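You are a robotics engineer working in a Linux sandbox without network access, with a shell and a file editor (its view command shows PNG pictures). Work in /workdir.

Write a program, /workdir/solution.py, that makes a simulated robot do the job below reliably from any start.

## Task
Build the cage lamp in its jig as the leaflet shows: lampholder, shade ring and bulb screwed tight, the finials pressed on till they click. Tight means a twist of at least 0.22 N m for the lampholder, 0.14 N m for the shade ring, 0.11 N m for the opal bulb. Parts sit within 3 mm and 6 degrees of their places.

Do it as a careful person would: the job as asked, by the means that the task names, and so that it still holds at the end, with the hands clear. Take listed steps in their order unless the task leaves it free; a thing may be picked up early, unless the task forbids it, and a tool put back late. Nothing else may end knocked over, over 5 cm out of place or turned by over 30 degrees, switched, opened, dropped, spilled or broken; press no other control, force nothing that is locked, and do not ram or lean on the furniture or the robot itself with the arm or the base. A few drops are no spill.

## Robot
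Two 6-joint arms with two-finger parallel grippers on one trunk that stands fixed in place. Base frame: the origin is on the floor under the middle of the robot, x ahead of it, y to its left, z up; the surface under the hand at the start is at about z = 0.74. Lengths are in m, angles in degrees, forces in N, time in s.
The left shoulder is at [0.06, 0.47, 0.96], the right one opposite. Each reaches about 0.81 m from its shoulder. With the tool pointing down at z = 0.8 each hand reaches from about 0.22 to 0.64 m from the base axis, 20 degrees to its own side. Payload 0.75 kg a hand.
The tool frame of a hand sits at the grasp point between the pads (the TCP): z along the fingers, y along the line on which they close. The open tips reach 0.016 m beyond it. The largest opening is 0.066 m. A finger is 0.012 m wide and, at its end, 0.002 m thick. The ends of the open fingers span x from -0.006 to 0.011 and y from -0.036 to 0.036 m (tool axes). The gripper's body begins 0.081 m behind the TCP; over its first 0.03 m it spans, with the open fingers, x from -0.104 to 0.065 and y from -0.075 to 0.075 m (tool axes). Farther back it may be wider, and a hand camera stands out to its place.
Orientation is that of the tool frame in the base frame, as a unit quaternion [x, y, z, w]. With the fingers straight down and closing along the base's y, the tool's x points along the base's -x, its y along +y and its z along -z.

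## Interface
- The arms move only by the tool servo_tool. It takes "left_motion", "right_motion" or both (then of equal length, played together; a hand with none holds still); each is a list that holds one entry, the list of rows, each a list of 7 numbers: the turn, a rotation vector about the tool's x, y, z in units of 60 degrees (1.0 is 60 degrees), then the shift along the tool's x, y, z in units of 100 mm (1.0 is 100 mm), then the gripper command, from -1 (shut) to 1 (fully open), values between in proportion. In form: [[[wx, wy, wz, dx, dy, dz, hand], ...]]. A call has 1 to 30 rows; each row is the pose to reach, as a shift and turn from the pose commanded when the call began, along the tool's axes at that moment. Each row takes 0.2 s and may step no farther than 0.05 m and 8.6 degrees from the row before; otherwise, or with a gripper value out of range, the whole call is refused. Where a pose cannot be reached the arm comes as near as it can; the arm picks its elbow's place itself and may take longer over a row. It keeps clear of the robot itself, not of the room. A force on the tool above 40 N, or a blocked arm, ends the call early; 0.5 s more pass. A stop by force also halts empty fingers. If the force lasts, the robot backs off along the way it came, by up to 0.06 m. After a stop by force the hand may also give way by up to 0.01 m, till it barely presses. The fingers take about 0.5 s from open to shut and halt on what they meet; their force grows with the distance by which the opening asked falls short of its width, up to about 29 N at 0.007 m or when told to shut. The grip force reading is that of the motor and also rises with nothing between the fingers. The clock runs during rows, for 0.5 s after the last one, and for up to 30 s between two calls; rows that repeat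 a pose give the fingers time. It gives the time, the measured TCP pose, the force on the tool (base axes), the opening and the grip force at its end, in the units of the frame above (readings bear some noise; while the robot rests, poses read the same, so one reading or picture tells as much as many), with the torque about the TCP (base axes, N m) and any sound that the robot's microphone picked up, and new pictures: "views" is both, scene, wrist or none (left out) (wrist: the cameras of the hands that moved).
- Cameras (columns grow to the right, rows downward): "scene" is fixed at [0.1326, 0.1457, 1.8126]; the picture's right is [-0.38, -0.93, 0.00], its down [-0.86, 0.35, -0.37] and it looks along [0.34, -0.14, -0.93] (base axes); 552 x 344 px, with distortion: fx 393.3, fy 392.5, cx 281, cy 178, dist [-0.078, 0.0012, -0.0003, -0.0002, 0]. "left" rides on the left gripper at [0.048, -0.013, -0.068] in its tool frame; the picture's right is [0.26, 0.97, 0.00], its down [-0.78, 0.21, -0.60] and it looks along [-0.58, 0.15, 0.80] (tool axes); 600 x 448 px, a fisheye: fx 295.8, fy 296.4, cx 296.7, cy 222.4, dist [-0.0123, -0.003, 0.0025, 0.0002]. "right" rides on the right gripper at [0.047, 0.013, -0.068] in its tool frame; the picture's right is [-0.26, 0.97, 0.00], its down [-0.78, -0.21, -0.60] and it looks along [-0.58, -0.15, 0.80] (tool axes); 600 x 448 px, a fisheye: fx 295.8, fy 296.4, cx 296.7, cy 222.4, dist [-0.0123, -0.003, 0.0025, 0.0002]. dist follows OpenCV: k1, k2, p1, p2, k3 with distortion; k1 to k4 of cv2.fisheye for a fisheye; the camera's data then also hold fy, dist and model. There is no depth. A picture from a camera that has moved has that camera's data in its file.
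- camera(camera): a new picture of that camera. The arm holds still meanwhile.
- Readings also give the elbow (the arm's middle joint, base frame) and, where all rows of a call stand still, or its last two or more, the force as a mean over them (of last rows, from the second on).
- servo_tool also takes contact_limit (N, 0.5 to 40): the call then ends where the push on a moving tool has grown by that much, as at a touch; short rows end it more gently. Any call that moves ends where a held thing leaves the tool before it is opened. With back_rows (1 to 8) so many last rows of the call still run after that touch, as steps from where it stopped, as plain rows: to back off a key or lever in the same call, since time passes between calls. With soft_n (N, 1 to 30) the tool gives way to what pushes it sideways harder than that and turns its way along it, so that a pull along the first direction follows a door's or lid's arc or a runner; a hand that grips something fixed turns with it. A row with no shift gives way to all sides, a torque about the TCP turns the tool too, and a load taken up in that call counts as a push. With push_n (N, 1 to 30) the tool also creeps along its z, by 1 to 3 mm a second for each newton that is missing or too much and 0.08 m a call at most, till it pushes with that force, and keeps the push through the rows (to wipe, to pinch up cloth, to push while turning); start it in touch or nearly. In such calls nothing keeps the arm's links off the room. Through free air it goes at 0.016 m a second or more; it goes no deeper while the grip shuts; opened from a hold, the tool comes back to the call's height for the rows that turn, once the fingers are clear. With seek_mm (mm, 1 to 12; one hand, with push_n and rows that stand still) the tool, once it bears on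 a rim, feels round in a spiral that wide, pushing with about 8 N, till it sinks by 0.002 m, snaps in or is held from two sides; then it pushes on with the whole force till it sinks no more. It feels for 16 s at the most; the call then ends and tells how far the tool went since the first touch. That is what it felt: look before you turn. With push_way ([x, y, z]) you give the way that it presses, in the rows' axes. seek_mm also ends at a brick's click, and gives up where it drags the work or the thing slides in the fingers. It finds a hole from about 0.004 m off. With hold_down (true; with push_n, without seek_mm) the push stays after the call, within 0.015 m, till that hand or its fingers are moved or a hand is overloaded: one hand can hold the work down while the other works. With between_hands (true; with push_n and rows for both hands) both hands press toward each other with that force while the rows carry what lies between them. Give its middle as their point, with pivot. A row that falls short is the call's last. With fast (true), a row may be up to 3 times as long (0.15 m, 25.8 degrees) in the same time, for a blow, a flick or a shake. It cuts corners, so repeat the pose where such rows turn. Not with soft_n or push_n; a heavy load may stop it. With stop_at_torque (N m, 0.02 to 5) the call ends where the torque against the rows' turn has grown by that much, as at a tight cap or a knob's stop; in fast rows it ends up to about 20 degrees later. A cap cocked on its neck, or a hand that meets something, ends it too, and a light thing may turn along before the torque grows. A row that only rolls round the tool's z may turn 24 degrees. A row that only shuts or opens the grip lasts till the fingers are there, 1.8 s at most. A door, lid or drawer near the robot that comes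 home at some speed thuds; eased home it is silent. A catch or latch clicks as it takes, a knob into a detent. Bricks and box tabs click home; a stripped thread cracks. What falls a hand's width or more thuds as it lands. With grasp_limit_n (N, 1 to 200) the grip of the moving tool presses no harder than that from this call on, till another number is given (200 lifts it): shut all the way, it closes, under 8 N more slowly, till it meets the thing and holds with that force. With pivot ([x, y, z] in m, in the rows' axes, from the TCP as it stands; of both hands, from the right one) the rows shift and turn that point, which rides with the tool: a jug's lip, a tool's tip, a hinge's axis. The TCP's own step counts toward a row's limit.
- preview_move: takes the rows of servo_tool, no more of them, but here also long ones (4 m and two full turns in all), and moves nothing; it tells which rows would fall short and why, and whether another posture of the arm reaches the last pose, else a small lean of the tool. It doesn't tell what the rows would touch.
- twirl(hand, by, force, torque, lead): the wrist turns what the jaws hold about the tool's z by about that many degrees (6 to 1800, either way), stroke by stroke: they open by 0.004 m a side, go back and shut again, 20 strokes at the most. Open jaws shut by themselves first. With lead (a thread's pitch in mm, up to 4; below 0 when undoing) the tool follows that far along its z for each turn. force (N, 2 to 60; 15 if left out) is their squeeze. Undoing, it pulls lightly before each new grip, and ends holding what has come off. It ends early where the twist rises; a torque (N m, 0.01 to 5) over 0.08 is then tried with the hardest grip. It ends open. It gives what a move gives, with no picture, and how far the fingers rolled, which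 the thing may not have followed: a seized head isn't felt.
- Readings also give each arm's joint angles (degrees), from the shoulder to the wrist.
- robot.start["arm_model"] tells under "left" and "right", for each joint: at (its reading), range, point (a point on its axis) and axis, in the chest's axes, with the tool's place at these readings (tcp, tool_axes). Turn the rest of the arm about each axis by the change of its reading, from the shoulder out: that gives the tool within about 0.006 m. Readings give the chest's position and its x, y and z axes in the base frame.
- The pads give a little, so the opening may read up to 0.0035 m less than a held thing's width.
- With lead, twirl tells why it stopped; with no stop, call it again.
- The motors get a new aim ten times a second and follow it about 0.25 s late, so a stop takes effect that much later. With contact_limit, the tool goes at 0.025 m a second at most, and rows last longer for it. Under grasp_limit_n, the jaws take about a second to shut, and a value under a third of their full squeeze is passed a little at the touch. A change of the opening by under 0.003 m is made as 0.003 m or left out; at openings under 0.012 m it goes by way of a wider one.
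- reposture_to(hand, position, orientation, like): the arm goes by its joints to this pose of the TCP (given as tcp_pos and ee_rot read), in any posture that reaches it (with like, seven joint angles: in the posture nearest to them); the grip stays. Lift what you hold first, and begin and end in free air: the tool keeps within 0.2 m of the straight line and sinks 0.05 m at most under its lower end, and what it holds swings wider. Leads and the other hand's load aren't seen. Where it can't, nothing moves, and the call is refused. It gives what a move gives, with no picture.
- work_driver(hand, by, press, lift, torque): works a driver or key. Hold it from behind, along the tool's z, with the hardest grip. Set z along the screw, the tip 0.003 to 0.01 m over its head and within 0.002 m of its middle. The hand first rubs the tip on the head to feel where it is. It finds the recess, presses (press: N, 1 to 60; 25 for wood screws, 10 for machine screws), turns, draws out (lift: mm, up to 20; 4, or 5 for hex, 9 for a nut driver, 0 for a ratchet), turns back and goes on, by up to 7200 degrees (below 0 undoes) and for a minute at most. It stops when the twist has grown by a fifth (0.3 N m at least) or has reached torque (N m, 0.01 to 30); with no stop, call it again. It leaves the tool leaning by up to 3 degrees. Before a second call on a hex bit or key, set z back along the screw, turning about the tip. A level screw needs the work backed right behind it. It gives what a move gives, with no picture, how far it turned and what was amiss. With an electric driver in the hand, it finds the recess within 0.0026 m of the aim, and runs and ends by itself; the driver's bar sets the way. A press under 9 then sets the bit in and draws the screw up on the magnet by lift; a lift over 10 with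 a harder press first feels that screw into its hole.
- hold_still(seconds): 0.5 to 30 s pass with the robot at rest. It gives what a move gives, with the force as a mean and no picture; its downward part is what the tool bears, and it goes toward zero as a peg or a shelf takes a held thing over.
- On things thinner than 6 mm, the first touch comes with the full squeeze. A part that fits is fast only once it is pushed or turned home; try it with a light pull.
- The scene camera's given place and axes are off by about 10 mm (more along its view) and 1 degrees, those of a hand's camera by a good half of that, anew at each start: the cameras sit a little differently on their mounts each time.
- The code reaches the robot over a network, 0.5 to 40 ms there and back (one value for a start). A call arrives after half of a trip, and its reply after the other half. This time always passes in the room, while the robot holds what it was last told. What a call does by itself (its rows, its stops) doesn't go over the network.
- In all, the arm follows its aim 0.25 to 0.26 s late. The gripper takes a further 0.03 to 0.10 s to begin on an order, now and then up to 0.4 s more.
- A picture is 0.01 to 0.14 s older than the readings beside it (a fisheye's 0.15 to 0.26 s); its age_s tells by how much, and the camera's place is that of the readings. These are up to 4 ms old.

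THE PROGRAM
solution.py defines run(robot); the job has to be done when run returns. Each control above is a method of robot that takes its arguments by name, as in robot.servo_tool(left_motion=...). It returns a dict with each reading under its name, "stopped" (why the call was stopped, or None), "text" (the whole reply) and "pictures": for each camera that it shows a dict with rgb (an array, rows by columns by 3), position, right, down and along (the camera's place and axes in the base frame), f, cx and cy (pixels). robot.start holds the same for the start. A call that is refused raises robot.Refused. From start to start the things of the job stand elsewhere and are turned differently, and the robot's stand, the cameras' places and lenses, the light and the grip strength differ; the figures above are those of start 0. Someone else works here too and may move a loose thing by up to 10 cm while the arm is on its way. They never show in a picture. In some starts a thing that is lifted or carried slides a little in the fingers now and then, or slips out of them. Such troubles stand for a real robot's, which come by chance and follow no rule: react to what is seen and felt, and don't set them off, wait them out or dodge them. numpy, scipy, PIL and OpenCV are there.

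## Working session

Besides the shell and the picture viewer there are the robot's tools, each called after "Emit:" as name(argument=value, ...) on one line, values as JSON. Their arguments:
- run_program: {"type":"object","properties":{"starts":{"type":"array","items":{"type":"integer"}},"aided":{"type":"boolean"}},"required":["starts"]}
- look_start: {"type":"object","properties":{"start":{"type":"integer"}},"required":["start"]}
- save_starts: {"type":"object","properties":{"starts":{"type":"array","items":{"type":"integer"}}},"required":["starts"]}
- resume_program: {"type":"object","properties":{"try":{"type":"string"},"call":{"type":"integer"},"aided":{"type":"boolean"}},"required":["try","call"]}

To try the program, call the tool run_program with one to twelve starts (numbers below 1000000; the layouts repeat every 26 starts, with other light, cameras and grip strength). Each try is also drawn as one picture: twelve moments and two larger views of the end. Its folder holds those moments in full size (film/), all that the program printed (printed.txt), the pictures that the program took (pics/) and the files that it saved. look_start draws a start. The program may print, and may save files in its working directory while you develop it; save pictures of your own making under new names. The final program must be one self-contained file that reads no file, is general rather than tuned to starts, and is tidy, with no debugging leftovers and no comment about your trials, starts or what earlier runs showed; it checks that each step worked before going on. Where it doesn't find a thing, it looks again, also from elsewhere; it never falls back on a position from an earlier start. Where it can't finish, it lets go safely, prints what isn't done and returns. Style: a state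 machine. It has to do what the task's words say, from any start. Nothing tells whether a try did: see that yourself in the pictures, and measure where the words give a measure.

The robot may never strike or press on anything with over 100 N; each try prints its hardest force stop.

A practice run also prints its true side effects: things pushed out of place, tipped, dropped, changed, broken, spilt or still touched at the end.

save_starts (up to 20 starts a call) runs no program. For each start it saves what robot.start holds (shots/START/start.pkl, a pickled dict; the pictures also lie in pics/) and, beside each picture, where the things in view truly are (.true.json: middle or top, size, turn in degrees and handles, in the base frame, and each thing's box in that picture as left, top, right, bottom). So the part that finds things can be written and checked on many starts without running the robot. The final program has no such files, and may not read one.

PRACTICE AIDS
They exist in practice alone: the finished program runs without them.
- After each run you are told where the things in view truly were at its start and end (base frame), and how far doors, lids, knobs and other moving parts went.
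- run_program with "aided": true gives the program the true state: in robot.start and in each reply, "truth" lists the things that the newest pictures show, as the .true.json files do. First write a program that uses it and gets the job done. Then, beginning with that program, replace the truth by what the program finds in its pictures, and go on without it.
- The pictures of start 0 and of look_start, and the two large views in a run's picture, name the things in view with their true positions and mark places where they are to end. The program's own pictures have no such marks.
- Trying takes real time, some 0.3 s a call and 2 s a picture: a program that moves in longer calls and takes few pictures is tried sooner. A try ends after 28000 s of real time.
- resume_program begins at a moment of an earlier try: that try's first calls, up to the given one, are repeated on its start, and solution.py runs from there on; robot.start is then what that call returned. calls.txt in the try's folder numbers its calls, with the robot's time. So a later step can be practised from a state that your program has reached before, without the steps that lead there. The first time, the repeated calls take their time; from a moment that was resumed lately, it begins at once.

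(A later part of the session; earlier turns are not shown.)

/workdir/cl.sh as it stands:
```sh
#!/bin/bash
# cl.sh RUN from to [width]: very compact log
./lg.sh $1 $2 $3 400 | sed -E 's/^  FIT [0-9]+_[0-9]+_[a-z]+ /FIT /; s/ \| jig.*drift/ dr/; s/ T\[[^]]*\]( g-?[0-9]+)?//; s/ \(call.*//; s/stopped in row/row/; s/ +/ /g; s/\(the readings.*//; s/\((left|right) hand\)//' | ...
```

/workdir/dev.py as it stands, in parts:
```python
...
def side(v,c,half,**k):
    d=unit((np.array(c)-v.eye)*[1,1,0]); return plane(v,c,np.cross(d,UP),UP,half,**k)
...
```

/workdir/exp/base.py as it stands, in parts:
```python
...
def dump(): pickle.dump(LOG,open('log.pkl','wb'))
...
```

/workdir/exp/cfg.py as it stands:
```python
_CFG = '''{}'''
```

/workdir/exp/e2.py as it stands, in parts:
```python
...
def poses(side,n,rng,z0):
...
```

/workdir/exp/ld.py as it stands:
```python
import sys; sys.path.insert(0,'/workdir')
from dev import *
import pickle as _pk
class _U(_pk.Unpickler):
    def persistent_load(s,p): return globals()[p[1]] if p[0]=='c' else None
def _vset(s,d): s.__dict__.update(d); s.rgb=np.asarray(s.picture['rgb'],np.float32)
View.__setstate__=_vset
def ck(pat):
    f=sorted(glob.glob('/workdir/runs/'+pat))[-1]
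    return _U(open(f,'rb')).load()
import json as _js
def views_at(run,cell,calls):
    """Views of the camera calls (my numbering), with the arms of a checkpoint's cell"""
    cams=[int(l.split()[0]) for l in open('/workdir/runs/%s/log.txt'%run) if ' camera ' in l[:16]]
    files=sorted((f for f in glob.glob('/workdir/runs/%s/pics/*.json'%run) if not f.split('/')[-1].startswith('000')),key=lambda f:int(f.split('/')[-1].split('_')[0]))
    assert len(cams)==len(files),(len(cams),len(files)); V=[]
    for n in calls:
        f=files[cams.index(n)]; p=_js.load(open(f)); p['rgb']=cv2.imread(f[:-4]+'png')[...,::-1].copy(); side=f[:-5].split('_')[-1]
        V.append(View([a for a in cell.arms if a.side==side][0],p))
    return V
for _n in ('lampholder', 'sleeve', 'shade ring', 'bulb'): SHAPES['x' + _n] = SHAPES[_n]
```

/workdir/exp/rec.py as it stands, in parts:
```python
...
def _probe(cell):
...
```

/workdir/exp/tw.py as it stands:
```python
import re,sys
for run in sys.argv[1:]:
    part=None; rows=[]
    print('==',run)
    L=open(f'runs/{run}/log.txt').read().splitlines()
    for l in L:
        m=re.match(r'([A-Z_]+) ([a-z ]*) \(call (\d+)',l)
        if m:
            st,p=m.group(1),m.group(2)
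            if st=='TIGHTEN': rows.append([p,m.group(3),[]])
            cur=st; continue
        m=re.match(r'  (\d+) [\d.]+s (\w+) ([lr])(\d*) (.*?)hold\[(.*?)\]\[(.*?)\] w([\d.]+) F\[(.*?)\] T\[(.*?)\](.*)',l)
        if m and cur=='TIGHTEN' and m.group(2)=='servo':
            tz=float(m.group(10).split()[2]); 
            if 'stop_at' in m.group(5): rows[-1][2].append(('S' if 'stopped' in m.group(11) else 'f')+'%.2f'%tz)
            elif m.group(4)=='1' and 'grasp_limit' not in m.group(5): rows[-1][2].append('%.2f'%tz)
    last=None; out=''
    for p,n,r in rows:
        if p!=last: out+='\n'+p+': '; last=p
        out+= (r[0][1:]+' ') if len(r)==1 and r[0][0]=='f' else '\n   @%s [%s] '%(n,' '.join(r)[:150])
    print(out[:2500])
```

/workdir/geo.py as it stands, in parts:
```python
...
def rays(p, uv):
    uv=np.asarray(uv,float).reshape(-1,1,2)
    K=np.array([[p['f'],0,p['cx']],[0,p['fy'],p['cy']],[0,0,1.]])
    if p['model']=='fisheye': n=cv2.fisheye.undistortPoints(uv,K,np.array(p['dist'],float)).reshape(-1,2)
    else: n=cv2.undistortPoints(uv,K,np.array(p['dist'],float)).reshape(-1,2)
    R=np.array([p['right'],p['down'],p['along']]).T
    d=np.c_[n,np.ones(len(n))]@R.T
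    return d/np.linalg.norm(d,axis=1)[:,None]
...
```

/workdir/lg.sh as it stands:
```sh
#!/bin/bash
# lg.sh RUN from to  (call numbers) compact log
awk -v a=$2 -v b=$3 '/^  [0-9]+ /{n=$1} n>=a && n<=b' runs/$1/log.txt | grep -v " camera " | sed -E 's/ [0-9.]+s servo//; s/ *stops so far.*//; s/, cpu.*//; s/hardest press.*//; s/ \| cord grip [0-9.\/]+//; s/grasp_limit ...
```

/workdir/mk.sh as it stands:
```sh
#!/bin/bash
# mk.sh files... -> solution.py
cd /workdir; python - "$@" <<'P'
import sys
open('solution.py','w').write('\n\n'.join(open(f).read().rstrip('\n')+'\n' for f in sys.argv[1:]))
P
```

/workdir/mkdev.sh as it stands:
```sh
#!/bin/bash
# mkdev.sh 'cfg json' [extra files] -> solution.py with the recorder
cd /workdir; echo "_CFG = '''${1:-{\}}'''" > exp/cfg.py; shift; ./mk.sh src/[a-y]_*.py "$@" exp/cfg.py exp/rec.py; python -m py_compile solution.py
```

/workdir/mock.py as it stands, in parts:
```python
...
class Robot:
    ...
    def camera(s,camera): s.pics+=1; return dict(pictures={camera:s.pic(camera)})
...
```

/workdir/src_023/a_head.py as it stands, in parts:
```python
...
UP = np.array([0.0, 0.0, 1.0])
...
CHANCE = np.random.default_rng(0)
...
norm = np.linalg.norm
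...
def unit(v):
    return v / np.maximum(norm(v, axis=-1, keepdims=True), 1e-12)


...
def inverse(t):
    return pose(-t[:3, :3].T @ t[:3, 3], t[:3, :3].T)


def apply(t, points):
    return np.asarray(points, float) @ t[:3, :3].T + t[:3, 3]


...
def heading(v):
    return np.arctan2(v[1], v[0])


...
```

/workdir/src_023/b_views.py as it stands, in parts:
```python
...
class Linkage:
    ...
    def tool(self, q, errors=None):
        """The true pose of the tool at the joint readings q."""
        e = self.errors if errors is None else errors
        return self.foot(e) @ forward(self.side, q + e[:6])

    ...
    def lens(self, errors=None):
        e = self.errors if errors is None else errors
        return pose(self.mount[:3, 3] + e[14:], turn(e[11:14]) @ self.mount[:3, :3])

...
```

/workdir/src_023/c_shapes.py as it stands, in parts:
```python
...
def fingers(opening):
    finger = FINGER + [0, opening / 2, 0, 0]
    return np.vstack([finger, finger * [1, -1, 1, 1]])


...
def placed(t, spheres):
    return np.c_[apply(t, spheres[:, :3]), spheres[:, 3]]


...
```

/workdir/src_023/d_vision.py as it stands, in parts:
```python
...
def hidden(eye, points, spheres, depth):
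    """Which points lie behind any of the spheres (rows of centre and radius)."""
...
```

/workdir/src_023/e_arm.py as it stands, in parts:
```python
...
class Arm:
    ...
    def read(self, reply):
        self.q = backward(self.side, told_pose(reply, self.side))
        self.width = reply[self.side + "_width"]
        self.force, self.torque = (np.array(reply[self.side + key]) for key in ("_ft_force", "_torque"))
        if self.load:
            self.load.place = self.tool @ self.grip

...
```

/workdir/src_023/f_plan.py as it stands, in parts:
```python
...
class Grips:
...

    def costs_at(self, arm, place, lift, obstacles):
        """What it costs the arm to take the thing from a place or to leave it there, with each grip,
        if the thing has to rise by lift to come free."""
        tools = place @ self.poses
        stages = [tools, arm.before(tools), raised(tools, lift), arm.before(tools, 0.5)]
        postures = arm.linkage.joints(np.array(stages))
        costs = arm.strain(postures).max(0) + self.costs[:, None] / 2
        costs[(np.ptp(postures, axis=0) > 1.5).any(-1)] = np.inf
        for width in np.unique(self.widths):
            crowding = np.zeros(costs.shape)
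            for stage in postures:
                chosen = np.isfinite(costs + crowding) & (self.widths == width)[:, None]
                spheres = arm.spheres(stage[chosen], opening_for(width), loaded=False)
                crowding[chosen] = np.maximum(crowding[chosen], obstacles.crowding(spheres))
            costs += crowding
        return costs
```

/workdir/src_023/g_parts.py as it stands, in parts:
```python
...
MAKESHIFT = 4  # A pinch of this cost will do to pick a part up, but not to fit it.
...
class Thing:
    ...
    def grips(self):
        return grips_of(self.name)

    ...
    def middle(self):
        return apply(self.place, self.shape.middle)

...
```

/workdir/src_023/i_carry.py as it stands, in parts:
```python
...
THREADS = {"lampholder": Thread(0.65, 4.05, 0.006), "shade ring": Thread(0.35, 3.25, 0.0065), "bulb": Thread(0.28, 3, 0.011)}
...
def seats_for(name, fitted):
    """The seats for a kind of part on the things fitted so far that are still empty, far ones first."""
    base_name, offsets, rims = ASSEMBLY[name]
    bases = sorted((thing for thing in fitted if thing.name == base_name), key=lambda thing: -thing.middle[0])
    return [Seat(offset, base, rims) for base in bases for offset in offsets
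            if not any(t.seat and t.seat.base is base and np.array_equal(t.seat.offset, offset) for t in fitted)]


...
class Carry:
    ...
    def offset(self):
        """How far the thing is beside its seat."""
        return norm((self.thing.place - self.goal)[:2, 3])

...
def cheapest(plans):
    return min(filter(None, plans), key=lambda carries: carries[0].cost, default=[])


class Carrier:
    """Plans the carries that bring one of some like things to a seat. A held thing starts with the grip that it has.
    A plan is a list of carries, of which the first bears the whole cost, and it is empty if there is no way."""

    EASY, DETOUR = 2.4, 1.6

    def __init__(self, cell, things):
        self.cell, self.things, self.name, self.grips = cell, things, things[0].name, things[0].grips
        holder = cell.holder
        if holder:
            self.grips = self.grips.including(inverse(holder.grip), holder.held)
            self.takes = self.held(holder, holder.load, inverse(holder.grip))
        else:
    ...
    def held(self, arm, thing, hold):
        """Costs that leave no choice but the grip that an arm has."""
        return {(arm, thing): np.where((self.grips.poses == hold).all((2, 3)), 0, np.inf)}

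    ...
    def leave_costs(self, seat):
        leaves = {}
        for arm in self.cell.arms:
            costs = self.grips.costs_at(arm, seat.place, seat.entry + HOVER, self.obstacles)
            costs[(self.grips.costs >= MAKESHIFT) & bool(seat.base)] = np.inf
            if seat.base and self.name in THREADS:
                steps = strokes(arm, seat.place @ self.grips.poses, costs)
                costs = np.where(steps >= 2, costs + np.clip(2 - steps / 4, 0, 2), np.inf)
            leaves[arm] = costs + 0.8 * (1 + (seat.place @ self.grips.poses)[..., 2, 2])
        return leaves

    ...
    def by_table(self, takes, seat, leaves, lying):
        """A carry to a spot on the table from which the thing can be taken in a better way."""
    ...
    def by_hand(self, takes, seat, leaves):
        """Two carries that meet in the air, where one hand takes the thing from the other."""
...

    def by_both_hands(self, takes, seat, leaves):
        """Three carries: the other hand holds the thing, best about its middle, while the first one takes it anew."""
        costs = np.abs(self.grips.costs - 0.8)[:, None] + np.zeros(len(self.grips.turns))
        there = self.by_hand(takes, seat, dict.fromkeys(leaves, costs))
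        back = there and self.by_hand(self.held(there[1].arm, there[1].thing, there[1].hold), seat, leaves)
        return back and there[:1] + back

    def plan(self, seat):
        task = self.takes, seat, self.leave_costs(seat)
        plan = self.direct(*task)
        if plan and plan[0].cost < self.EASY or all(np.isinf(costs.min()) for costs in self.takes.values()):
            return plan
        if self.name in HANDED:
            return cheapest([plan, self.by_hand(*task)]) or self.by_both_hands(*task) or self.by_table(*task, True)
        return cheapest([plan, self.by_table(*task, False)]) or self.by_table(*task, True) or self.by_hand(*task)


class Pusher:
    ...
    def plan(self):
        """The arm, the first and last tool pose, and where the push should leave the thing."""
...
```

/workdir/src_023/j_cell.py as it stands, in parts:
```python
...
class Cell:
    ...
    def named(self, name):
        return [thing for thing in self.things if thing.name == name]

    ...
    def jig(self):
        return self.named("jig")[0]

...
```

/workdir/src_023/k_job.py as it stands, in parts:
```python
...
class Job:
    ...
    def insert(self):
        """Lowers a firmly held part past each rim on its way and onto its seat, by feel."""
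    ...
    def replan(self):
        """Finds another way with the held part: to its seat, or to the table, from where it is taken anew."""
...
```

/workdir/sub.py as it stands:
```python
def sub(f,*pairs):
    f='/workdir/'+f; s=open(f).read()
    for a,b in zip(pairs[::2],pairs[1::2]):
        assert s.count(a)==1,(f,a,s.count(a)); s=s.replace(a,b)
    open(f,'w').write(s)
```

View /workdir/v/a.png

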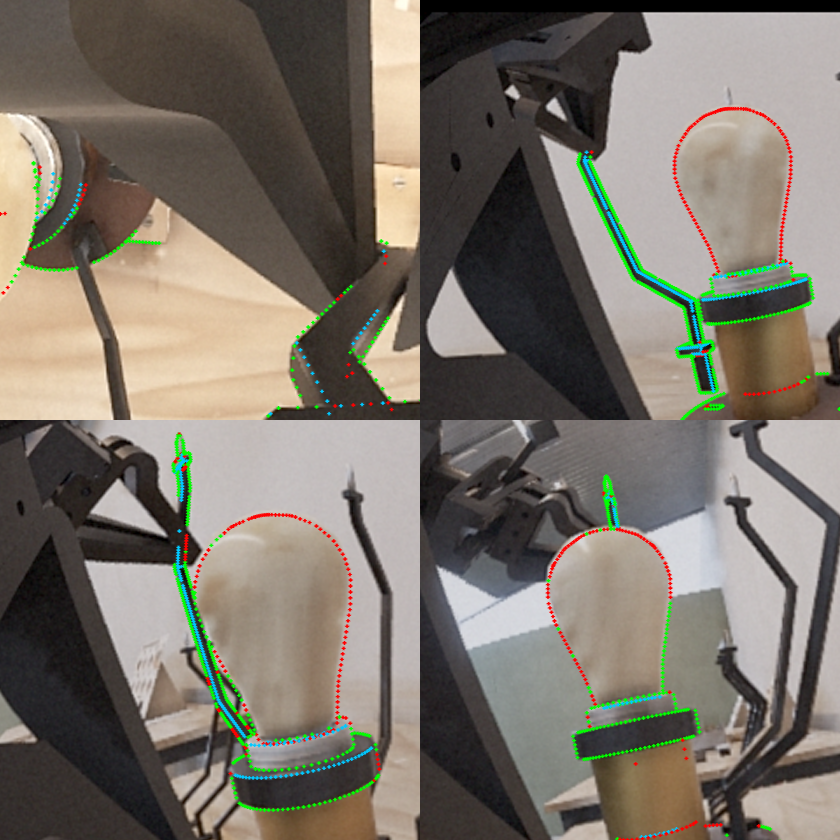

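```bash
cd /workdir; export OMP_NUM_THREADS=1; cat > exp/goes2.py <<'E'
import sys,re; sys.path.insert(0,'/workdir/exp')
from ld import *
rows=[]
for run in sorted(glob.glob('/workdir/runs/0[12][0-9]_start*')):
    r=run.split('/')[-1]
    if int(r[:3])<int(sys.argv[1]) or not glob.glob(run+'/ck/*probe*'): continue
    cur=None
    for f in sorted(glob.glob(run+'/ck/*_probe.pkl')):
        try: job,st=ck(r+'/ck/'+f.split('/')[-1])
        except Exception as e: continue
        c=job.carries[0]
        if c.thing.name!='rib': continue
        key=(r,len(job.cell.fitted))
        if key!=cur:
            cur=key; g=inverse(c.arm.grip); yaw=np.degrees(heading(c.seat.offset[:3,3]))
            rows.append([r[:3]+'_'+r[9:],c.arm.side[0],round(yaw),round(1e3*g[2,3]),'y' if abs(g[1,1])>.7 else 'x',round(np.degrees(np.arccos(-c.arm.tool[2,2]))),round(1e3*norm(c.doubt),2),round(job.cell.jig.middle[0],2),0])
        rows[-1][-1]+=1
pickle.dump(rows,open('/workdir/v/goes.pkl','wb'))
import collections
def show(name,fn):
    d=collections.defaultdict(list)
    for r in rows: d[fn(r)].append(r[-1])
    print(name); [print('  ',k,len(v),'mean %.1f'%np.mean(v),sorted(v)[::-1][:8]) for k,v in sorted(d.items())]
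show('height',lambda r:(r[3]//25*25)); show('axis',lambda r:r[4]); show('seat',lambda r:(r[2],r[1])); show('doubt',lambda r:int(r[6]/.2)*2)
for r in rows:
    if r[-1]>3: print(r)
E
python exp/goes2.py 18; grep -n RIB_PATH src/c_shapes.py | head -2
```

```text
137:RIB_PATH = np.array([(x, 0, z) for x, z in ((0, 4.4), (0, 26.3), (31.8, 46.3), (59.9, 118.8), (35.7, 154.9), (35.7, 166.3))])
163:        [(bar(RIB_PATH, (0, 1, 0), 4, 5.2), DARK), (box(-5.4, 10.8, -5.2, 5.2, 0, 4.4), DARK),Traceback (most recent call last):
  File "/workdir/exp/goes2.py", line 16, in <module>
    rows.append([r[:3]+'_'+r[9:],c.arm.side[0],round(yaw),round(1e3*g[2,3]),'y' if abs(g[1,1])>.7 else 'x',round(np.degrees(np.arccos(-c.arm.tool[2,2]))),round(1e3*norm(c.doubt),2),round(job.cell.jig.middle[0],2),0])
                                                                                                                                                                         ^^^^^^^
AttributeError: 'Carry' object has no attribute 'doubt'
```

```bash
cd /workdir; export OMP_NUM_THREADS=1; sed -i "s/norm(c.doubt)/norm(getattr(c,'doubt',0))/" exp/goes2.py; python exp/goes2.py 18
```

```text
height
   50 24 mean 1.8 [4, 4, 3, 3, 3, 2, 2, 2]
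   75 15 mean 2.1 [6, 4, 4, 2, 2, 2, 2, 2]
   100 17 mean 1.8 [4, 3, 3, 2, 2, 2, 2, 2]
   125 34 mean 2.9 [21, 18, 10, 7, 6, 3, 3, 2]
   150 15 mean 2.3 [7, 4, 3, 2, 2, 2, 2, 2]
   175 1 mean 5.0 [5]
axis
   x 45 mean 2.7 [21, 18, 7, 6, 6, 4, 4, 4]
   y 61 mean 2.0 [10, 7, 5, 4, 4, 4, 3, 3]
seat
   (-150, 'r') 17 mean 2.1 [10, 4, 3, 2, 2, 2, 2, 2]
   (-90, 'l') 1 mean 2.0 [2]
   (-90, 'r') 17 mean 1.5 [4, 3, 2, 2, 2, 2, 1, 1]
   (-30, 'l') 4 mean 1.5 [2, 2, 1, 1]
   (-30, 'r') 14 mean 1.6 [3, 2, 2, 2, 2, 2, 2, 1]
   (30, 'l') 8 mean 2.8 [7, 7, 2, 2, 1, 1, 1, 1]
   (30, 'r') 10 mean 2.3 [5, 4, 3, 2, 2, 2, 2, 1]
   (90, 'l') 18 mean 4.0 [21, 18, 6, 4, 4, 3, 3, 2]
   (150, 'l') 9 mean 2.1 [6, 4, 3, 1, 1, 1, 1, 1]
   (150, 'r') 8 mean 1.8 [3, 2, 2, 2, 2, 1, 1, 1]
doubt
   0 24 mean 3.4 [21, 10, 7, 4, 4, 4, 3, 2]
   2 9 mean 1.3 [3, 2, 1, 1, 1, 1, 1, 1]
   4 65 mean 1.6 [5, 4, 4, 3, 3, 3, 3, 3]
   6 7 mean 3.7 [7, 6, 6, 4, 1, 1, 1]
   8 1 mean 18.0 [18]
['018_35', 'l', 90, 59, 'x', 60, np.float64(0.0), np.float64(0.52), 4]
['018_35', 'r', -150, 136, 'y', 1, np.float64(0.0), np.float64(0.52), 10]
['018_40', 'r', -90, 83, 'y', 29, np.float64(0.0), np.float64(0.47), 4]
['018_40', 'r', -150, 107, 'y', 36, np.float64(0.0), np.float64(0.47), 4]
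['018_47', 'l', 30, 135, 'x', 50, np.float64(0.0), np.float64(0.53), 7]
['018_47', 'l', 90, 132, 'x', 58, np.float64(0.0), np.float64(0.53), 21]
['019_50', 'r', 30, 186, 'y', 36, np.float64(0.41), np.float64(0.42), 5]
['019_51', 'l', 150, 84, 'x', 44, np.float64(0.62), np.float64(0.47), 6]
['020_32', 'r', 30, 168, 'y', 39, np.float64(0.46), np.float64(0.48), 4]
['020_34', 'l', 30, 164, 'y', 51, np.float64(0.62), np.float64(0.42), 7]
['020_34', 'l', 150, 82, 'x', 44, np.float64(0.62), np.float64(0.42), 4]
['020_49', 'l', 90, 65, 'x', 41, np.float64(0.45), np.float64(0.47), 4]
['023_105', 'l', 90, 131, 'x', 55, np.float64(0.97), np.float64(0.51), 18]
['023_123', 'l', 90, 130, 'x', 58, np.float64(0.73), np.float64(0.52), 6]
```

```bash
cd /workdir; export OMP_NUM_THREADS=1; grep -n "def hidden" -A12 src/*.py | cut -d- -f3- | head -16; python - <<'E'
import re
s=open('exp/goes2.py').read()
s=s.replace("            rows.append([","""            cam=g@c.arm.linkage.lens(); pts=np.array([[0,0,z] for z in (-.02,-.01,0,.01,.02)]); rays=unit(apply(inverse(cam),pts))
            lost=hidden(cam[:3,3],pts,placed(g,fingers(.005)),0.008); out=(rays[:,2]<.55)|(np.abs(rays[:,1])>.65)
            rows.append([""").replace("round(job.cell.jig.middle[0],2),0]","round(job.cell.jig.middle[0],2),int(lost.sum()),int(out.sum()),0]")
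s=s.replace("show('height'","show('blind',lambda r:('hid' if r[-3]>2 else 'out' if r[-2]>2 else 'seen',r[3]>110)); 0 and show('height'").replace("; show('axis',lambda r:r[4]); show('seat',lambda r:(r[2],r[1])); show('doubt',lambda r:int(r[6]/.2)*2)","").replace("print(r)","print(*r)")
open('exp/goes2.py','w').write(s)
E
python exp/goes2.py 18
```

```text
src/d_vision.py:3:def hidden(eye, points, spheres, depth):
    """Which points lie behind any of the spheres (rows of centre and radius)."""
    rays, ways = points - eye, spheres[:, :3] - eye
    far, near = norm(rays, axis=1), norm(ways, axis=1)
    rays, ways = rays / far[:, None], ways / near[:, None]
    size = np.arcsin(np.minimum(spheres[:, 3] / near, 1))
    middle = unit(rays.mean(0))
    reach = np.arccos(np.clip(rays @ middle, -1, 1)).max()
    keep = (np.arccos(np.clip(ways @ middle, -1, 1)) < reach + size) & (near < far.max()) & (size < 1.5)
    return ((rays @ ways[keep].T > np.cos(size[keep])) & (near[keep] < far[:, None] - depth)).any(1)


def visible_edges(thing, place, eye, spheres, most):
blind
   ('hid', False) 8 mean 2.6 [6, 4, 4, 3, 1, 1, 1, 1]
   ('hid', True) 13 mean 5.9 [21, 18, 10, 7, 7, 6, 2, 1]
   ('out', False) 9 mean 1.3 [2, 2, 2, 1, 1, 1, 1, 1]
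   ('out', True) 17 mean 2.0 [5, 4, 3, 2, 2, 2, 2, 2]
   ('seen', False) 39 mean 1.8 [4, 4, 4, 3, 3, 3, 3, 2]
   ('seen', True) 20 mean 1.4 [3, 3, 2, 2, 2, 1, 1, 1]
018_35 l 90 59 x 60 0.0 0.52 3 0 4
018_35 r -150 136 y 1 0.0 0.52 3 0 10
018_40 r -90 83 y 29 0.0 0.47 0 0 4
018_40 r -150 107 y 36 0.0 0.47 0 0 4
018_47 l 30 135 x 50 0.0 0.53 5 0 7
018_47 l 90 132 x 58 0.0 0.53 5 0 21
019_50 r 30 186 y 36 0.41 0.42 0 5 5
019_51 l 150 84 x 44 0.62 0.47 4 0 6
020_32 r 30 168 y 39 0.46 0.48 0 5 4
020_34 l 30 164 y 51 0.62 0.42 5 0 7
020_34 l 150 82 x 44 0.62 0.42 4 0 4
020_49 l 90 65 x 41 0.45 0.47 0 0 4
023_105 l 90 131 x 55 0.97 0.51 5 0 18
023_123 l 90 130 x 58 0.73 0.52 5 0 6
```

```bash
cd /workdir; ./cl.sh 023_start105 75 100 120 | cut -c1-900; echo; ./cl.sh 023_start105 719 729 130| cut -c1-900; echo;  ./cl.sh 023_start105 186 208 130| cut -c1-1500
```

```text
 75 l9 hold[-2.6 0.2 -50.0][0.4 -0.4 -0.2] w66.0 F[7 -6 -0] VERIFY collar FIT 2 collar 0.84/224 d[-0.0 -0.7 0.0][-0.1 -0.4 0.0] dr [0.6 0.7 0.5 0.9 0.4 0.1] CHOOSE collar
PLAN hub left cost 2.1 lean 30>29
FETCH hub 78 l12 hold[2.0 0.7 -48.9][0.1 0.2 0.0] w46.9 F[4 -3 -0] FIT 1 hub 0.87/230 d[0.4 0.1 0.0][0.0 0.0 0.1] drift [0.1 0.0 0.5] GRASP hub 80 l15 hold[0.7 0.0 0.6][-0.1 0.2 0.2] w46.9 F[2 -1 -2] 81 l1 hold[0.6 -0.2 0.5][-0.1 0.2 0.2] w30.6 F[5 -2 -1] 82 l6 seat[106.4 40.2 -28.7][0.6 0.4 32.0] w30.6 F[3 -2 -4] BRING hub 83 l22 seat[104.9 43.8 -23.0][4.5 -2.9 30.4] w30.6 F[1 -1 -1] row 5 : the force on the tool passed its limit at 40 N 84 202.4s repos l seat[105.0 44.1 -23.2][4.4 -2.8 30.4] w30.6 F[4 -2 -2]
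SETBACK the left arm row 5 : the force on the tool passed its limit at 40 N
RECOVER hub REPLAN hub BRING hub 85 l15 seat[85.5 42.7 -26.6][6.7 -0.1 26.8] w30.6 F[-7 5 -0] row 4 : the force on the tool passed its limit at 40 N 86 204.7s repos l seat[85.9 43.5 -26.6][6.8 -0.2 26.8] w30.6 F[8 -5 -3]
SETBACK the left arm row 4 : the force on the tool passed its limit at 40 N
RECOVER hub REPLAN hub BRING hub 87 l16 seat[83.1 47.5 -22.6][7.2 0.2 26.8] w30.6 F[-8 6 -2] row 4 : the force on the tool passed its limit at 40 N 88 207.1s repos l seat[83.2 47.5 -22.5][7.3 0.1 26.9] w30.6 F[7 -4 -3]
SETBACK the left arm row 4 : the force on the tool passed its limit at 40 N
RECOVER hub REPLAN hub BRING hub 89 l18 seat[65.2 -145.2 142.6][1.1 6.4 -52.7] w30.6 F[11 -11 -2] 90 l18 seat[-0.7 0.3 10.3][0.0 0.0 0.3] w30.6 F[0 0 -6] SET_DOWN hub 91 l7 seat[0.9 -1.6 0.7][-0.1 -0.1 -0.4] w30.6 F[-5 5 2] 92 l1 hold[0.2 -0.2 -0.1][-0.1 0.3 -0.4] w48.8 F[-3 4 2] 93 l8 hold[0.2 -2.4 -52.4][0.4 0.6 -0.5] w48.8 F[3 -4 -2] TIDY hub CHOOSE hub
PLAN hub left cost 0.9 lean 24>24
FETCH hub 94 l17 hold[-18.6 44.9 -83.2][-23.4 11.1 -49.5] w48.8 F[0 -0 3] 95 l16 hold[-1.5 0.0 -51.4][0.0 -0.0 0.2] w48.8 F[-4 1 -1] FIT 1 hub 0.82/236 d[0.1 -0.5 0.0][0.0 0.0 -0.0] drift [0.0 -0.1 0.4] GRASP hub 97 l11 hold[-0.9 -0.2 -0.1][-0.1 0.2 0.3] w48.8 F[-5 1 -1] 98 l1 hold[-1.4 0.3 -0.3][-0.2 0.0 0.2] w29.7 F[1 -0 -0] 99 l8 seat[-90.6 220.8 -25.1][0.1 0.2 -59.7] w29.9 F[1 1 -3] BRING hub 100 r23 w66.0 F[-1 -1 -1] 

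FIT 2 rib 0.75/244 d[-0.0 -1.0 0.1][0.1 0.1 -1.7] dr [-0.2 0.5 0.2 1.6 -0.0 -0.3] GAUGED seat[0.1 -0.1 -0.2][0.3 -0.2 -0.3] doubt [-0.58 1.01] RELEASE rib 720 r1 hold[0.2 -0.8 3.4][-0.9 0.1 -1.0] w22.1 F[4 6 1] 721 r9 hold[1.0 -2.2 -45.7][-1.0 0.4 -1.2] w22.1 F[0 2 -1] VERIFY rib FIT 2 rib 0.80/348 d[-0.2 -0.6 -0.6][1.0 -1.5 0.2] dr [-0.3 0.3 0.6 -1.2 0.0 -0.7] CHOOSE rib
PLAN hoop right cost 4.5 lean 44>43
FETCH hoop 724 r23 hold[2.4 -0.3 -51.9][0.1 1.1 0.2] w39.1 F[0 -1 -2] 725 1656.8s repos r hold[3.2 -0.5 -52.1][-0.0 1.1 -0.1] w39.1 F[2 4 -3]
SETBACK the right arm did not get to its goal
RECOVER hoop 726 r1 hold[4.6 -0.5 -52.1][0.1 1.5 0.1] w39.1 F[1 2 -5] 727 r11 hold[4.0 -0.7 -104.4][-0.3 1.8 -0.4] w39.1 F[-0 1 0] CHOOSE hoop
PLAN hoop right cost 5.2 lean 43>43
FETCH hoop 728 r24 hold[-64.4 41.1 -26.2][5.4 20.7 13.7] w39.1 F[1 0 2] 729 r23 hold[2.4 0.1 -50.7][0.1 0.3 -0.4] w39.1 F[2 -1 -3] 

 186 l17 stop_at_torque=0.08 w37.3 F[-7 6 2] 187 l16 stop_at_torque=0.08 w37.3 F[-10 6 3] 188 l1 w56.1 F[-4 2 1] 189 l17 w56.1 F[-13 16 -1] TIGHTEN lampholder 190 l1 w37.3 F[9 -12 7] 191 l17 stop_at_torque=0.08 w37.3 F[-11 14 -4] row 5 : the torque grew by the amount asked; 192 481.0s repos l w37.3 F[8 -10 0]
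SETBACK the left arm row 5 : the torque grew by the amount asked; 193 l1 w37.3 F[12 -15 -0] 194 l1 w37.3 F[14 -17 0] 195 l1 w37.3 F[-1 -1 -3] 196 l1 w37.3 F[14 -17 1] 197 l1 w37.3 F[14 -16 -0] 198 l1 w37.3 F[14 -16 0] 199 l1 w37.3 F[9 -14 -0] 200 l1 w37.3 F[13 -16 -0] 201 l1 w37.0 F[13 -16 1] 202 l1 w36.8 F[14 -16 -1] 203 l1 w36.8 F[13 -15 0] 204 l1 w36.8 F[12 -15 0] 205 l1 w36.8 F[12 -14 -0] 206 l1 w36.8 F[14 -16 0] 207 l1 w55.7 F[13 -14 -2] LEAVE lampholder 208 l1 w55.7 F[12 -14 -2] 
```

```bash
cd /workdir; g(){ awk "/call $2,/,/call $3,/" runs/$1/log.txt | grep  "GAUGED\|PLAN\|SETBACK\|^PROBE\|^LOWER\|^RELEASE\|^PRESS\|^LEAVE" | sed -E 's/ [a-z]+ \(call ([0-9]+).*/ \1/; s/  GAUGED seat//; s/ doubt//' | tr '\n' ' ' | cut -c1-1300; echo; echo; }; g 023_start123 603 666; g 023_start123 706 757; g 023_start123 834 886; g 023_start111 659 702; ./cl.sh 023_start111 205 219 110 | cut -c1-700;  ./cl.sh 023_start114 405 424 110 | cut -c1-900
```

```text
  PLAN hoop right cost 1.0 lean 29>35 [-5.4 0.7 21.0][-0.5 0.5 -0.2] [-0.43 0.21] PROBE 614 [-0.4 -2.3 18.8][-0.6 0.3 1.6] [-0.44 0.21] PROBE 619 LOWER 626 [1.0 1.0 9.5][1.2 6.2 0.1] [-0.41 0.23] [0.8 1.7 29.4][1.1 6.7 -0.1] [-0.33 0.16] PROBE 630 [-2.7 1.8 22.0][1.0 0.1 -0.4] [-0.43 0.19] PROBE 640   SETBACK the hoop did not go in REPLAN 646 [-0.2 -0.6 25.8][-0.1 1.0 -0.1] [-0.26 0.01] PROBE 649 [1.6 -1.6 24.9][-2.5 0.9 0.4] [-0.22 -0.03] PROBE 653 LOWER 660 [-1.5 -0.0 0.1][0.2 -0.5 0.2] [-0.26 -0.04] RELEASE 662 


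  PLAN finial right cost 2.6 lean 40>39 [-0.6 -4.3 18.0][-0.1 1.0 -1.0] [-0.65 -0.46] [-0.7 -4.3 18.4][0.5 0.9 -1.4] [-0.51 -0.38] [-1.1 -4.3 18.6][-0.4 3.5 -1.3] [-0.50 -0.35] PROBE 724 [0.0 -0.7 19.9][-0.1 -0.6 -0.1] [-0.61 -0.44] [0.2 -0.6 19.9][-0.3 -1.2 0.0] [-0.56 -0.36] [-0.1 -0.8 20.0][-0.1 -2.2 0.1] [-0.51 -0.31] PROBE 737 [0.9 -0.1 18.0][-1.4 0.3 -0.5] [-0.55 -0.41] [1.0 -0.7 17.9][-1.7 -0.0 -0.3] [-0.45 -0.31] PROBE 748 LOWER 751 [1.5 -0.6 0.2][0.2 1.0 -0.0] [-0.43 -0.12] PRESS 752 LEAVE 755 


  PLAN finial left cost 4.2 lean 36>35 [1.9 2.2 21.9][-0.2 0.1 -1.2] [-0.06 1.13] [1.8 0.4 21.5][-1.2 -0.3 -1.1] [0.04 0.55] PROBE 849 [0.8 -0.7 18.8][2.5 0.9 0.4] [-0.90 0.16] [0.1 -0.1 19.0][2.0 0.2 0.0] [-0.02 0.67] [-0.1 0.1 19.2][1.7 0.6 0.2] [0.29 0.45] PROBE 859 [0.7 0.0 20.3][-1.2 -0.3 0.5] [-1.01 -0.45] [0.7 0.1 20.5][-2.2 -0.3 0.4] [0.24 0.51] PROBE 866 [-0.2 1.0 21.1][0.3 0.3 -0.0] [-0.19 1.04] [-0.1 0.3 21.2][0.4 0.8 0.2] [-0.15 0.70] [-0.1 0.3 21.2][0.6 1.6 0.5] [-0.00 0.60] PROBE 876 LOWER 881 [0.3 -0.1 1.7][-0.8 -0.4 0.3] [-0.92 -0.26] PRESS 881 LEAVE 884 


  PLAN finial right cost 0.6 lean 30>31 [-1.7 -2.6 22.0][-0.8 -0.7 -1.6] [-0.04 1.17] [-2.1 -3.3 21.9][-1.2 -1.4 -1.4] [-0.11 0.96] PROBE 671 [2.9 -4.4 18.6][-1.5 -1.4 0.6] [-0.38 1.04] [3.6 -4.7 18.4][-1.2 -1.0 0.1] [-0.19 0.98] [3.6 -5.1 18.3][-0.4 -1.0 -0.1] [-0.26 0.76] PROBE 680 [4.4 -2.2 18.4][-0.0 -1.3 -0.2] [-0.28 1.24] [4.5 -3.2 18.5][0.8 -0.9 -0.3] [-0.30 0.91] PROBE 691 LOWER 696 [0.2 0.9 1.2][0.5 -1.0 -1.0] [-0.42 0.42] PRESS 697 LEAVE 700 


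 205 r7 hold[-0.5 -1.4 -51.2][-0.1 -0.2 -0.0] w61.4 F[-3 -2 -2] VERIFY sleeve FIT 2 sleeve 0.52/193 d[0.5 0.8 0.1][0.1 -0.6 0.0] dr [0.3 0.1 0.1 -0.5 -0.8 -0.4] FIT 2 sleeve 0.12/174 d[-0.3 0.0 1.2][0.3 -0.3 0.0] dr [-0.0 0.3 0.3 -0.5 -0.9 -0.2] CHOOSE sleeve
PLAN shade ring right cost 0.2 lean 12>12
FETCH shade ring 208 r25 hold[-0.8 0.8 -49.9][-0.2 0.0 0.0] w65.5 F[13 0 -1] FIT 1 shade ring 0.87/156 d[0.1 0.5 0.0][0.0 0.0 0.0] drift [0.0 0.1 -2.5] GRASP shade ring 210 r8 hold[0.1 -0.5 1.6][0.1 0.1 -0.0] w65.5 F[6 -0 -2] 211 r1 hold[0.0 -0.5 1.4][0.1 0.1 0.0] w62.8 F[8 1 0]
SETBACK the fingers missed the shade ring
RECOVER shade ring 212 r1 hold[-0.0 -0.4 1.3][0.1 0.1 0.0] w66.0 F[6 -0 -2] 213 r7 hold[-1.3 0.4 -51.9][-0.2 -0.0 0.5] w66.0 F[4 0 -1] SEARCH shade ring 214 r8 w66.0 F[-7 -2 -2] 216 r21 w66.0 F[-4 -0 -3] 218 r10 w66.0 F[9 0 2] TIDY CHOOSE
PLAN shade ring right cost 0.2 lean 12>12
FETCH shade ring 
 405 r8 w66.1 F[3 4 2] CHOOSE
PLAN rib left cost 3.2 lean 45>64 + rib right cost 0.0 lean 9>12
FETCH rib 406 l19 hold[129.8 -182.3 -193.6][17.8 -1.9 -64.6] w22.4 F[-4 5 -2] 407 l18 hold[-1.6 1.8 -49.4][-0.1 -0.2 -0.2] w22.4 F[1 -3 -2] FIT 1 rib 0.84/80 d[0.7 -0.6 0.4][0.7 -0.4 1.4] drift [0.0 -0.2 0.6] GRASP rib 409 l10 hold[-1.0 1.0 0.9][-0.1 -0.1 -0.6] w22.4 F[1 -3 -2] 410 l1 hold[-1.1 0.8 0.9][0.0 -0.2 -0.6] w3.8 F[1 -1 0] 411 l8 seat[144.3 -173.1 -137.7][-43.0 6.7 2.8] w0.0 F[-0 2 1] row 6 : the held thing left the tool; 412 886.1s repos l seat[144.2 -173.2 -137.7][-43.0 6.6 2.9] w0.0 F[-2 3 1]
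SETBACK the left arm lost the rib
RECOVER rib 413 l1 hold[-1.1 -0.0 0.9][0.2 -0.2 -0.1] w22.0 F[-1 3 -0] 414 l8 hold[-1.7 1.0 -48.6][0.1 -0.3 -0.3] w22.0 F[-1 0 -2] SEARCH rib 415 l30 w65.8 F[2 -2 -1] 417 l21 w65.8 F[2 -2 -0] 419 l7 w65.8 F[-7 7 -3] TIDY CHOOSE
PLAN rib right cost 3.0 lean 59>58
FETCH rib 421 l30 w65.8 F[3 -1 2] 422 r25 hold[5.8 -2.4 -47.6][0.1 0.7 0.6] w23.4 F[-4 -3 -3] FIT 1 rib 0.87/106 d[-1.4 1.8 0.6][0.4 0.5 -0.7] drift [-0.2 0.2 0.3] GRASP rib 424 r10 hold[1.7 -1.3 1.4][0.2 0.4 0.1] w23.4 F[1 0 -2] 
```

```bash
cd /workdir; export OMP_NUM_THREADS=1; python - <<'E'
from sub import sub
sub('src/f_plan.py','''    def costs_at(self, arm, place, lift, obstacles):''','''    def blindness(self, arm):
        """For each style, the share of the thing's foot that the fingers hide from the hand's camera."""
        holds, foot = self.poses[:, 0], np.outer(np.linspace(-0.02, 0.02, 5), UP)
        points = (foot - holds[:, None, :3, 3]) @ holds[:, :3, :3]
        lost = hidden(arm.linkage.lens()[:3, 3], points.reshape(-1, 3), fingers(self.widths.max()), 0.008)
        return lost.reshape(len(holds), -1).mean(1, keepdims=True)

    def costs_at(self, arm, place, lift, obstacles):''')
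sub('src/i_carry.py','''            if seat.base and self.name in THREADS:
''','''            if seat.base and self.name == "rib":
                costs += 2.5 * self.grips.blindness(arm)
            if seat.base and self.name in THREADS:
''','''        return back and there[:1] + back
''','''        if back:
            there[0].cost += back[0].cost
        return back and there[:1] + back
''','''            return cheapest([plan, self.by_hand(*task)]) or self.by_both_hands(*task) or self.by_table(*task, True)
''','''            plan = cheapest([plan, self.by_hand(*task)])
            return plan if plan and plan[0].cost < self.HARD else cheapest([plan, self.by_both_hands(*task)]) or self.by_table(*task, True)
''','EASY, DETOUR = 2.4, 1.6','EASY, HARD, DETOUR = 2.4, 6, 1.6')
E
grep -n "plan\b\|PLAN\|cost" mock.py | head; exp/pm.sh 1 19 21 9 | grep -o "^[0-9]* \[.*cpu [0-9]* sim [0-9]*\|rib:[^ ]*\|^[A-Za-z].*" | tr '\n' ' '
```

```text
60:                return '%s%.1f(%d>%d)'%(k.arm.side[0],k.cost,np.degrees(np.arccos(-.99999*a[2,2])),np.degrees(np.arccos(-.99999*b[2,2])))
The lamp is built. 1 [0.51 0.05] cpu 78 sim 828 rib:l3.4(52>53) rib:l3.4(45>48) rib:l2.8(52>53) rib:l3.4(33>45)+r0.0(46>44) rib:l2.7(52>51) rib:l3.2(37>60)+r0.0(42>40) The lamp is built. 19 [ 0.52 -0.  ] cpu 81 sim 846 rib:l2.8(52>53) rib:l3.3(37>52)+r0.0(55>54) rib:l3.0(58>59) rib:l3.1(41>52)+r0.0(38>36) rib:l3.5(57>46)+r0.0(42>41) rib:l3.1(41>43)+r0.0(26>24) The lamp is built. 21 [0.53 0.  ] cpu 69 sim 849 rib:l2.8(52>53) rib:l3.5(37>54)+r0.0(55>54) rib:l2.4(55>56) rib:l3.1(41>46)+r0.0(38>36) rib:l3.3(57>40)+r0.0(42>41) rib:l3.1(41>56)+r0.0(38>36) The lamp is built. 9 [ 0.52 -0.15] cpu 64 sim 907 rib:l3.4(62>20)+r0.0(37>40) rib:l2.9(53>53)+r0.0(42>41) rib:l2.4(62>62) rib:l2.7(45>20)+r0.0(14>12) rib:l2.7(41>42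)+r0.0(26>24) rib:l3.1(57>49)+r0.0(26>24) 
```

```bash
cd /workdir; export OMP_NUM_THREADS=1; cat > /tmp/t.py <<'E'
import sys; sys.path.insert(0,'/workdir/exp')
from ld import *
import time
def blind(c):
    g=c.hold; pts=np.array([[0,0,z] for z in (-.02,-.01,0,.01,.02)]); cam=g@c.arm.linkage.lens()
    return hidden(cam[:3,3],pts,placed(g,fingers(.005)),0.008).sum()
def show(tag,plan): print(tag,[(p.arm.side[0],round(float(p.cost),1),round(1e3*p.hold[2,3]),int(blind(p))) for p in plan],flush=True)
for r in ('023_start105','023_start123','023_start111'):
  for f in sorted(glob.glob('/workdir/runs/%s/ck/*_choose.pkl'%r)):
    job,st=ck(r+'/ck/'+f.split('/')[-1]); c=job.cell
    if 7<len(c.fitted)<14:
        loose=[t for t in c.named('rib') if not t.seat]; show(r[9:]+' %d'%(len(c.fitted)-8),Carrier(c,loose).plan(seats_for('rib',c.fitted)[0]))
for f in sorted(glob.glob('/workdir/runs/023_start105/ck/*replan.pkl'))[3:]:
    job,st=ck('023_start105/ck/'+f.split('/')[-1]); c=job.cell; arm=c.holder; arm.troubles.append(arm.q); t0=time.time()
    show('replan',Carrier(c,[arm.load]).plan(seats_for('rib',c.fitted)[0])); print(time.time()-t0)
E
python /tmp/t.py
```

```text
105 0 [('l', 3.4, 134, 0)]
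105 1 [('l', 3.4, 167, 0)]
105 2 [('l', 2.7, 134, 0)]
105 3 [('l', 3.7, 167, 0), ('r', 0.0, 106, 0)]
105 4 [('l', 2.7, 62, 0)]
105 5 [('l', 3.1, 167, 0), ('r', 0.0, 106, 0)]
123 0 [('l', 2.8, 134, 0)]
123 1 [('l', 3.4, 167, 0), ('r', 0.0, 62, 0)]
123 2 [('l', 3.0, 134, 0)]
123 3 [('l', 3.2, 38, 5), ('r', 0.0, 85, 0)]
123 4 [('l', 3.4, 37, 5), ('r', 0.0, 63, 0)]
123 5 [('l', 3.1, 167, 0), ('r', 0.0, 106, 0)]
111 0 [('l', 3.5, 62, 0), ('r', 0.0, 167, 0)]
111 1 [('l', 3.0, 41, 0), ('r', 0.0, 63, 0)]
111 2 [('l', 2.3, 62, 0)]
111 3 [('l', 2.6, 42, 0), ('r', 0.0, 135, 0)]
111 4 [('l', 2.7, 42, 0), ('r', 0.0, 106, 0)]
111 5 [('l', 2.6, 39, 5), ('r', 0.0, 106, 0)]
replan [('l', 5.1, 132, 5)]
0.20084404945373535
replan [('l', 6.5, 132, 5)]
0.331683874130249
replan [('l', 7.5, 132, 5)]
0.33554601669311523
replan [('l', 8.7, 132, 5)]
0.3349874019622803
```

```bash
cd /workdir; export OMP_NUM_THREADS=1; python - <<'E'
s=open('src/i_carry.py').read()
a=s.index('    def by_both_hands'); b=s.index('    def plan(self, seat):')
s=s[:a]+'''    def by_both_hands(self, takes, seat, leaves):
        """Three carries: the other hand holds the thing somewhere while the first one takes it anew."""
        plans = []
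        for _ in range(5):
            costs = (CHANCE.uniform(0, 0.1, len(self.grips.costs)) + (self.grips.costs >= MAKESHIFT))[:, None] + np.zeros(len(self.grips.turns))
            there = self.by_hand(takes, seat, dict.fromkeys(leaves, costs))
            back = there and self.by_hand(self.held(there[1].arm, there[1].thing, there[1].hold), seat, leaves)
            if back:
                there[0].cost += back[0].cost
                plans.append(there[:1] + back)
        return cheapest(plans)

'''+s[b:]
open('src/i_carry.py','w').write(s)
E
sed -i 's/^for r in (.*/for r in ():/' /tmp/t.py; python /tmp/t.py
```

```text
replan [('l', 5.1, 132, 5)]
1.2481331825256348
replan [('l', 4.2, 132, 5), ('r', 2.3, 34, 5), ('l', 0.0, 106, 0)]
1.547285795211792
replan [('l', 4.6, 132, 5), ('r', 2.6, 74, 5), ('l', 0.0, 135, 0)]
1.6009187698364258
replan [('l', 4.2, 132, 5), ('r', 2.2, 37, 5), ('l', 0.0, 85, 0)]
1.6426811218261719
```

```bash
cd /workdir; sed -i 's/(.\*?)hold\\\[(.\*?)\\\]\\\[(.\*?)\\\] w/(.*?)(?:hold\\[(.*?)\\]\\[(.*?)\\])? w/' exp/tw.py; python exp/tw.py 023_start105 | cut -c1-200; ./mkdev.sh '{}'; cp -r src src_024
```

```text
== 023_start105

lampholder: 0.10 0.11 0.12 0.10 0.15 0.09 0.09 0.07 0.09 0.08 0.11 
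   @184 [f0.04 f0.21] 
   @189 [S-0.08 0.38 0.40 0.34 0.50 0.55 0.62 0.64 0.60 0.54 0.48 0.47 0.55 0.63 0.71] 
shade ring: 0.09 0.11 0.11 0.11 0.08 0.12 0.14 0.11 0.07 
   @290 [f0.02 S-0.11 0.33 0.37 0.41 0.42 0.49] 
bulb: 0.09 0.10 0.11 0.12 0.14 0.10 0.12 0.13 
   @356 [f0.05 S0.08 0.61] 
```

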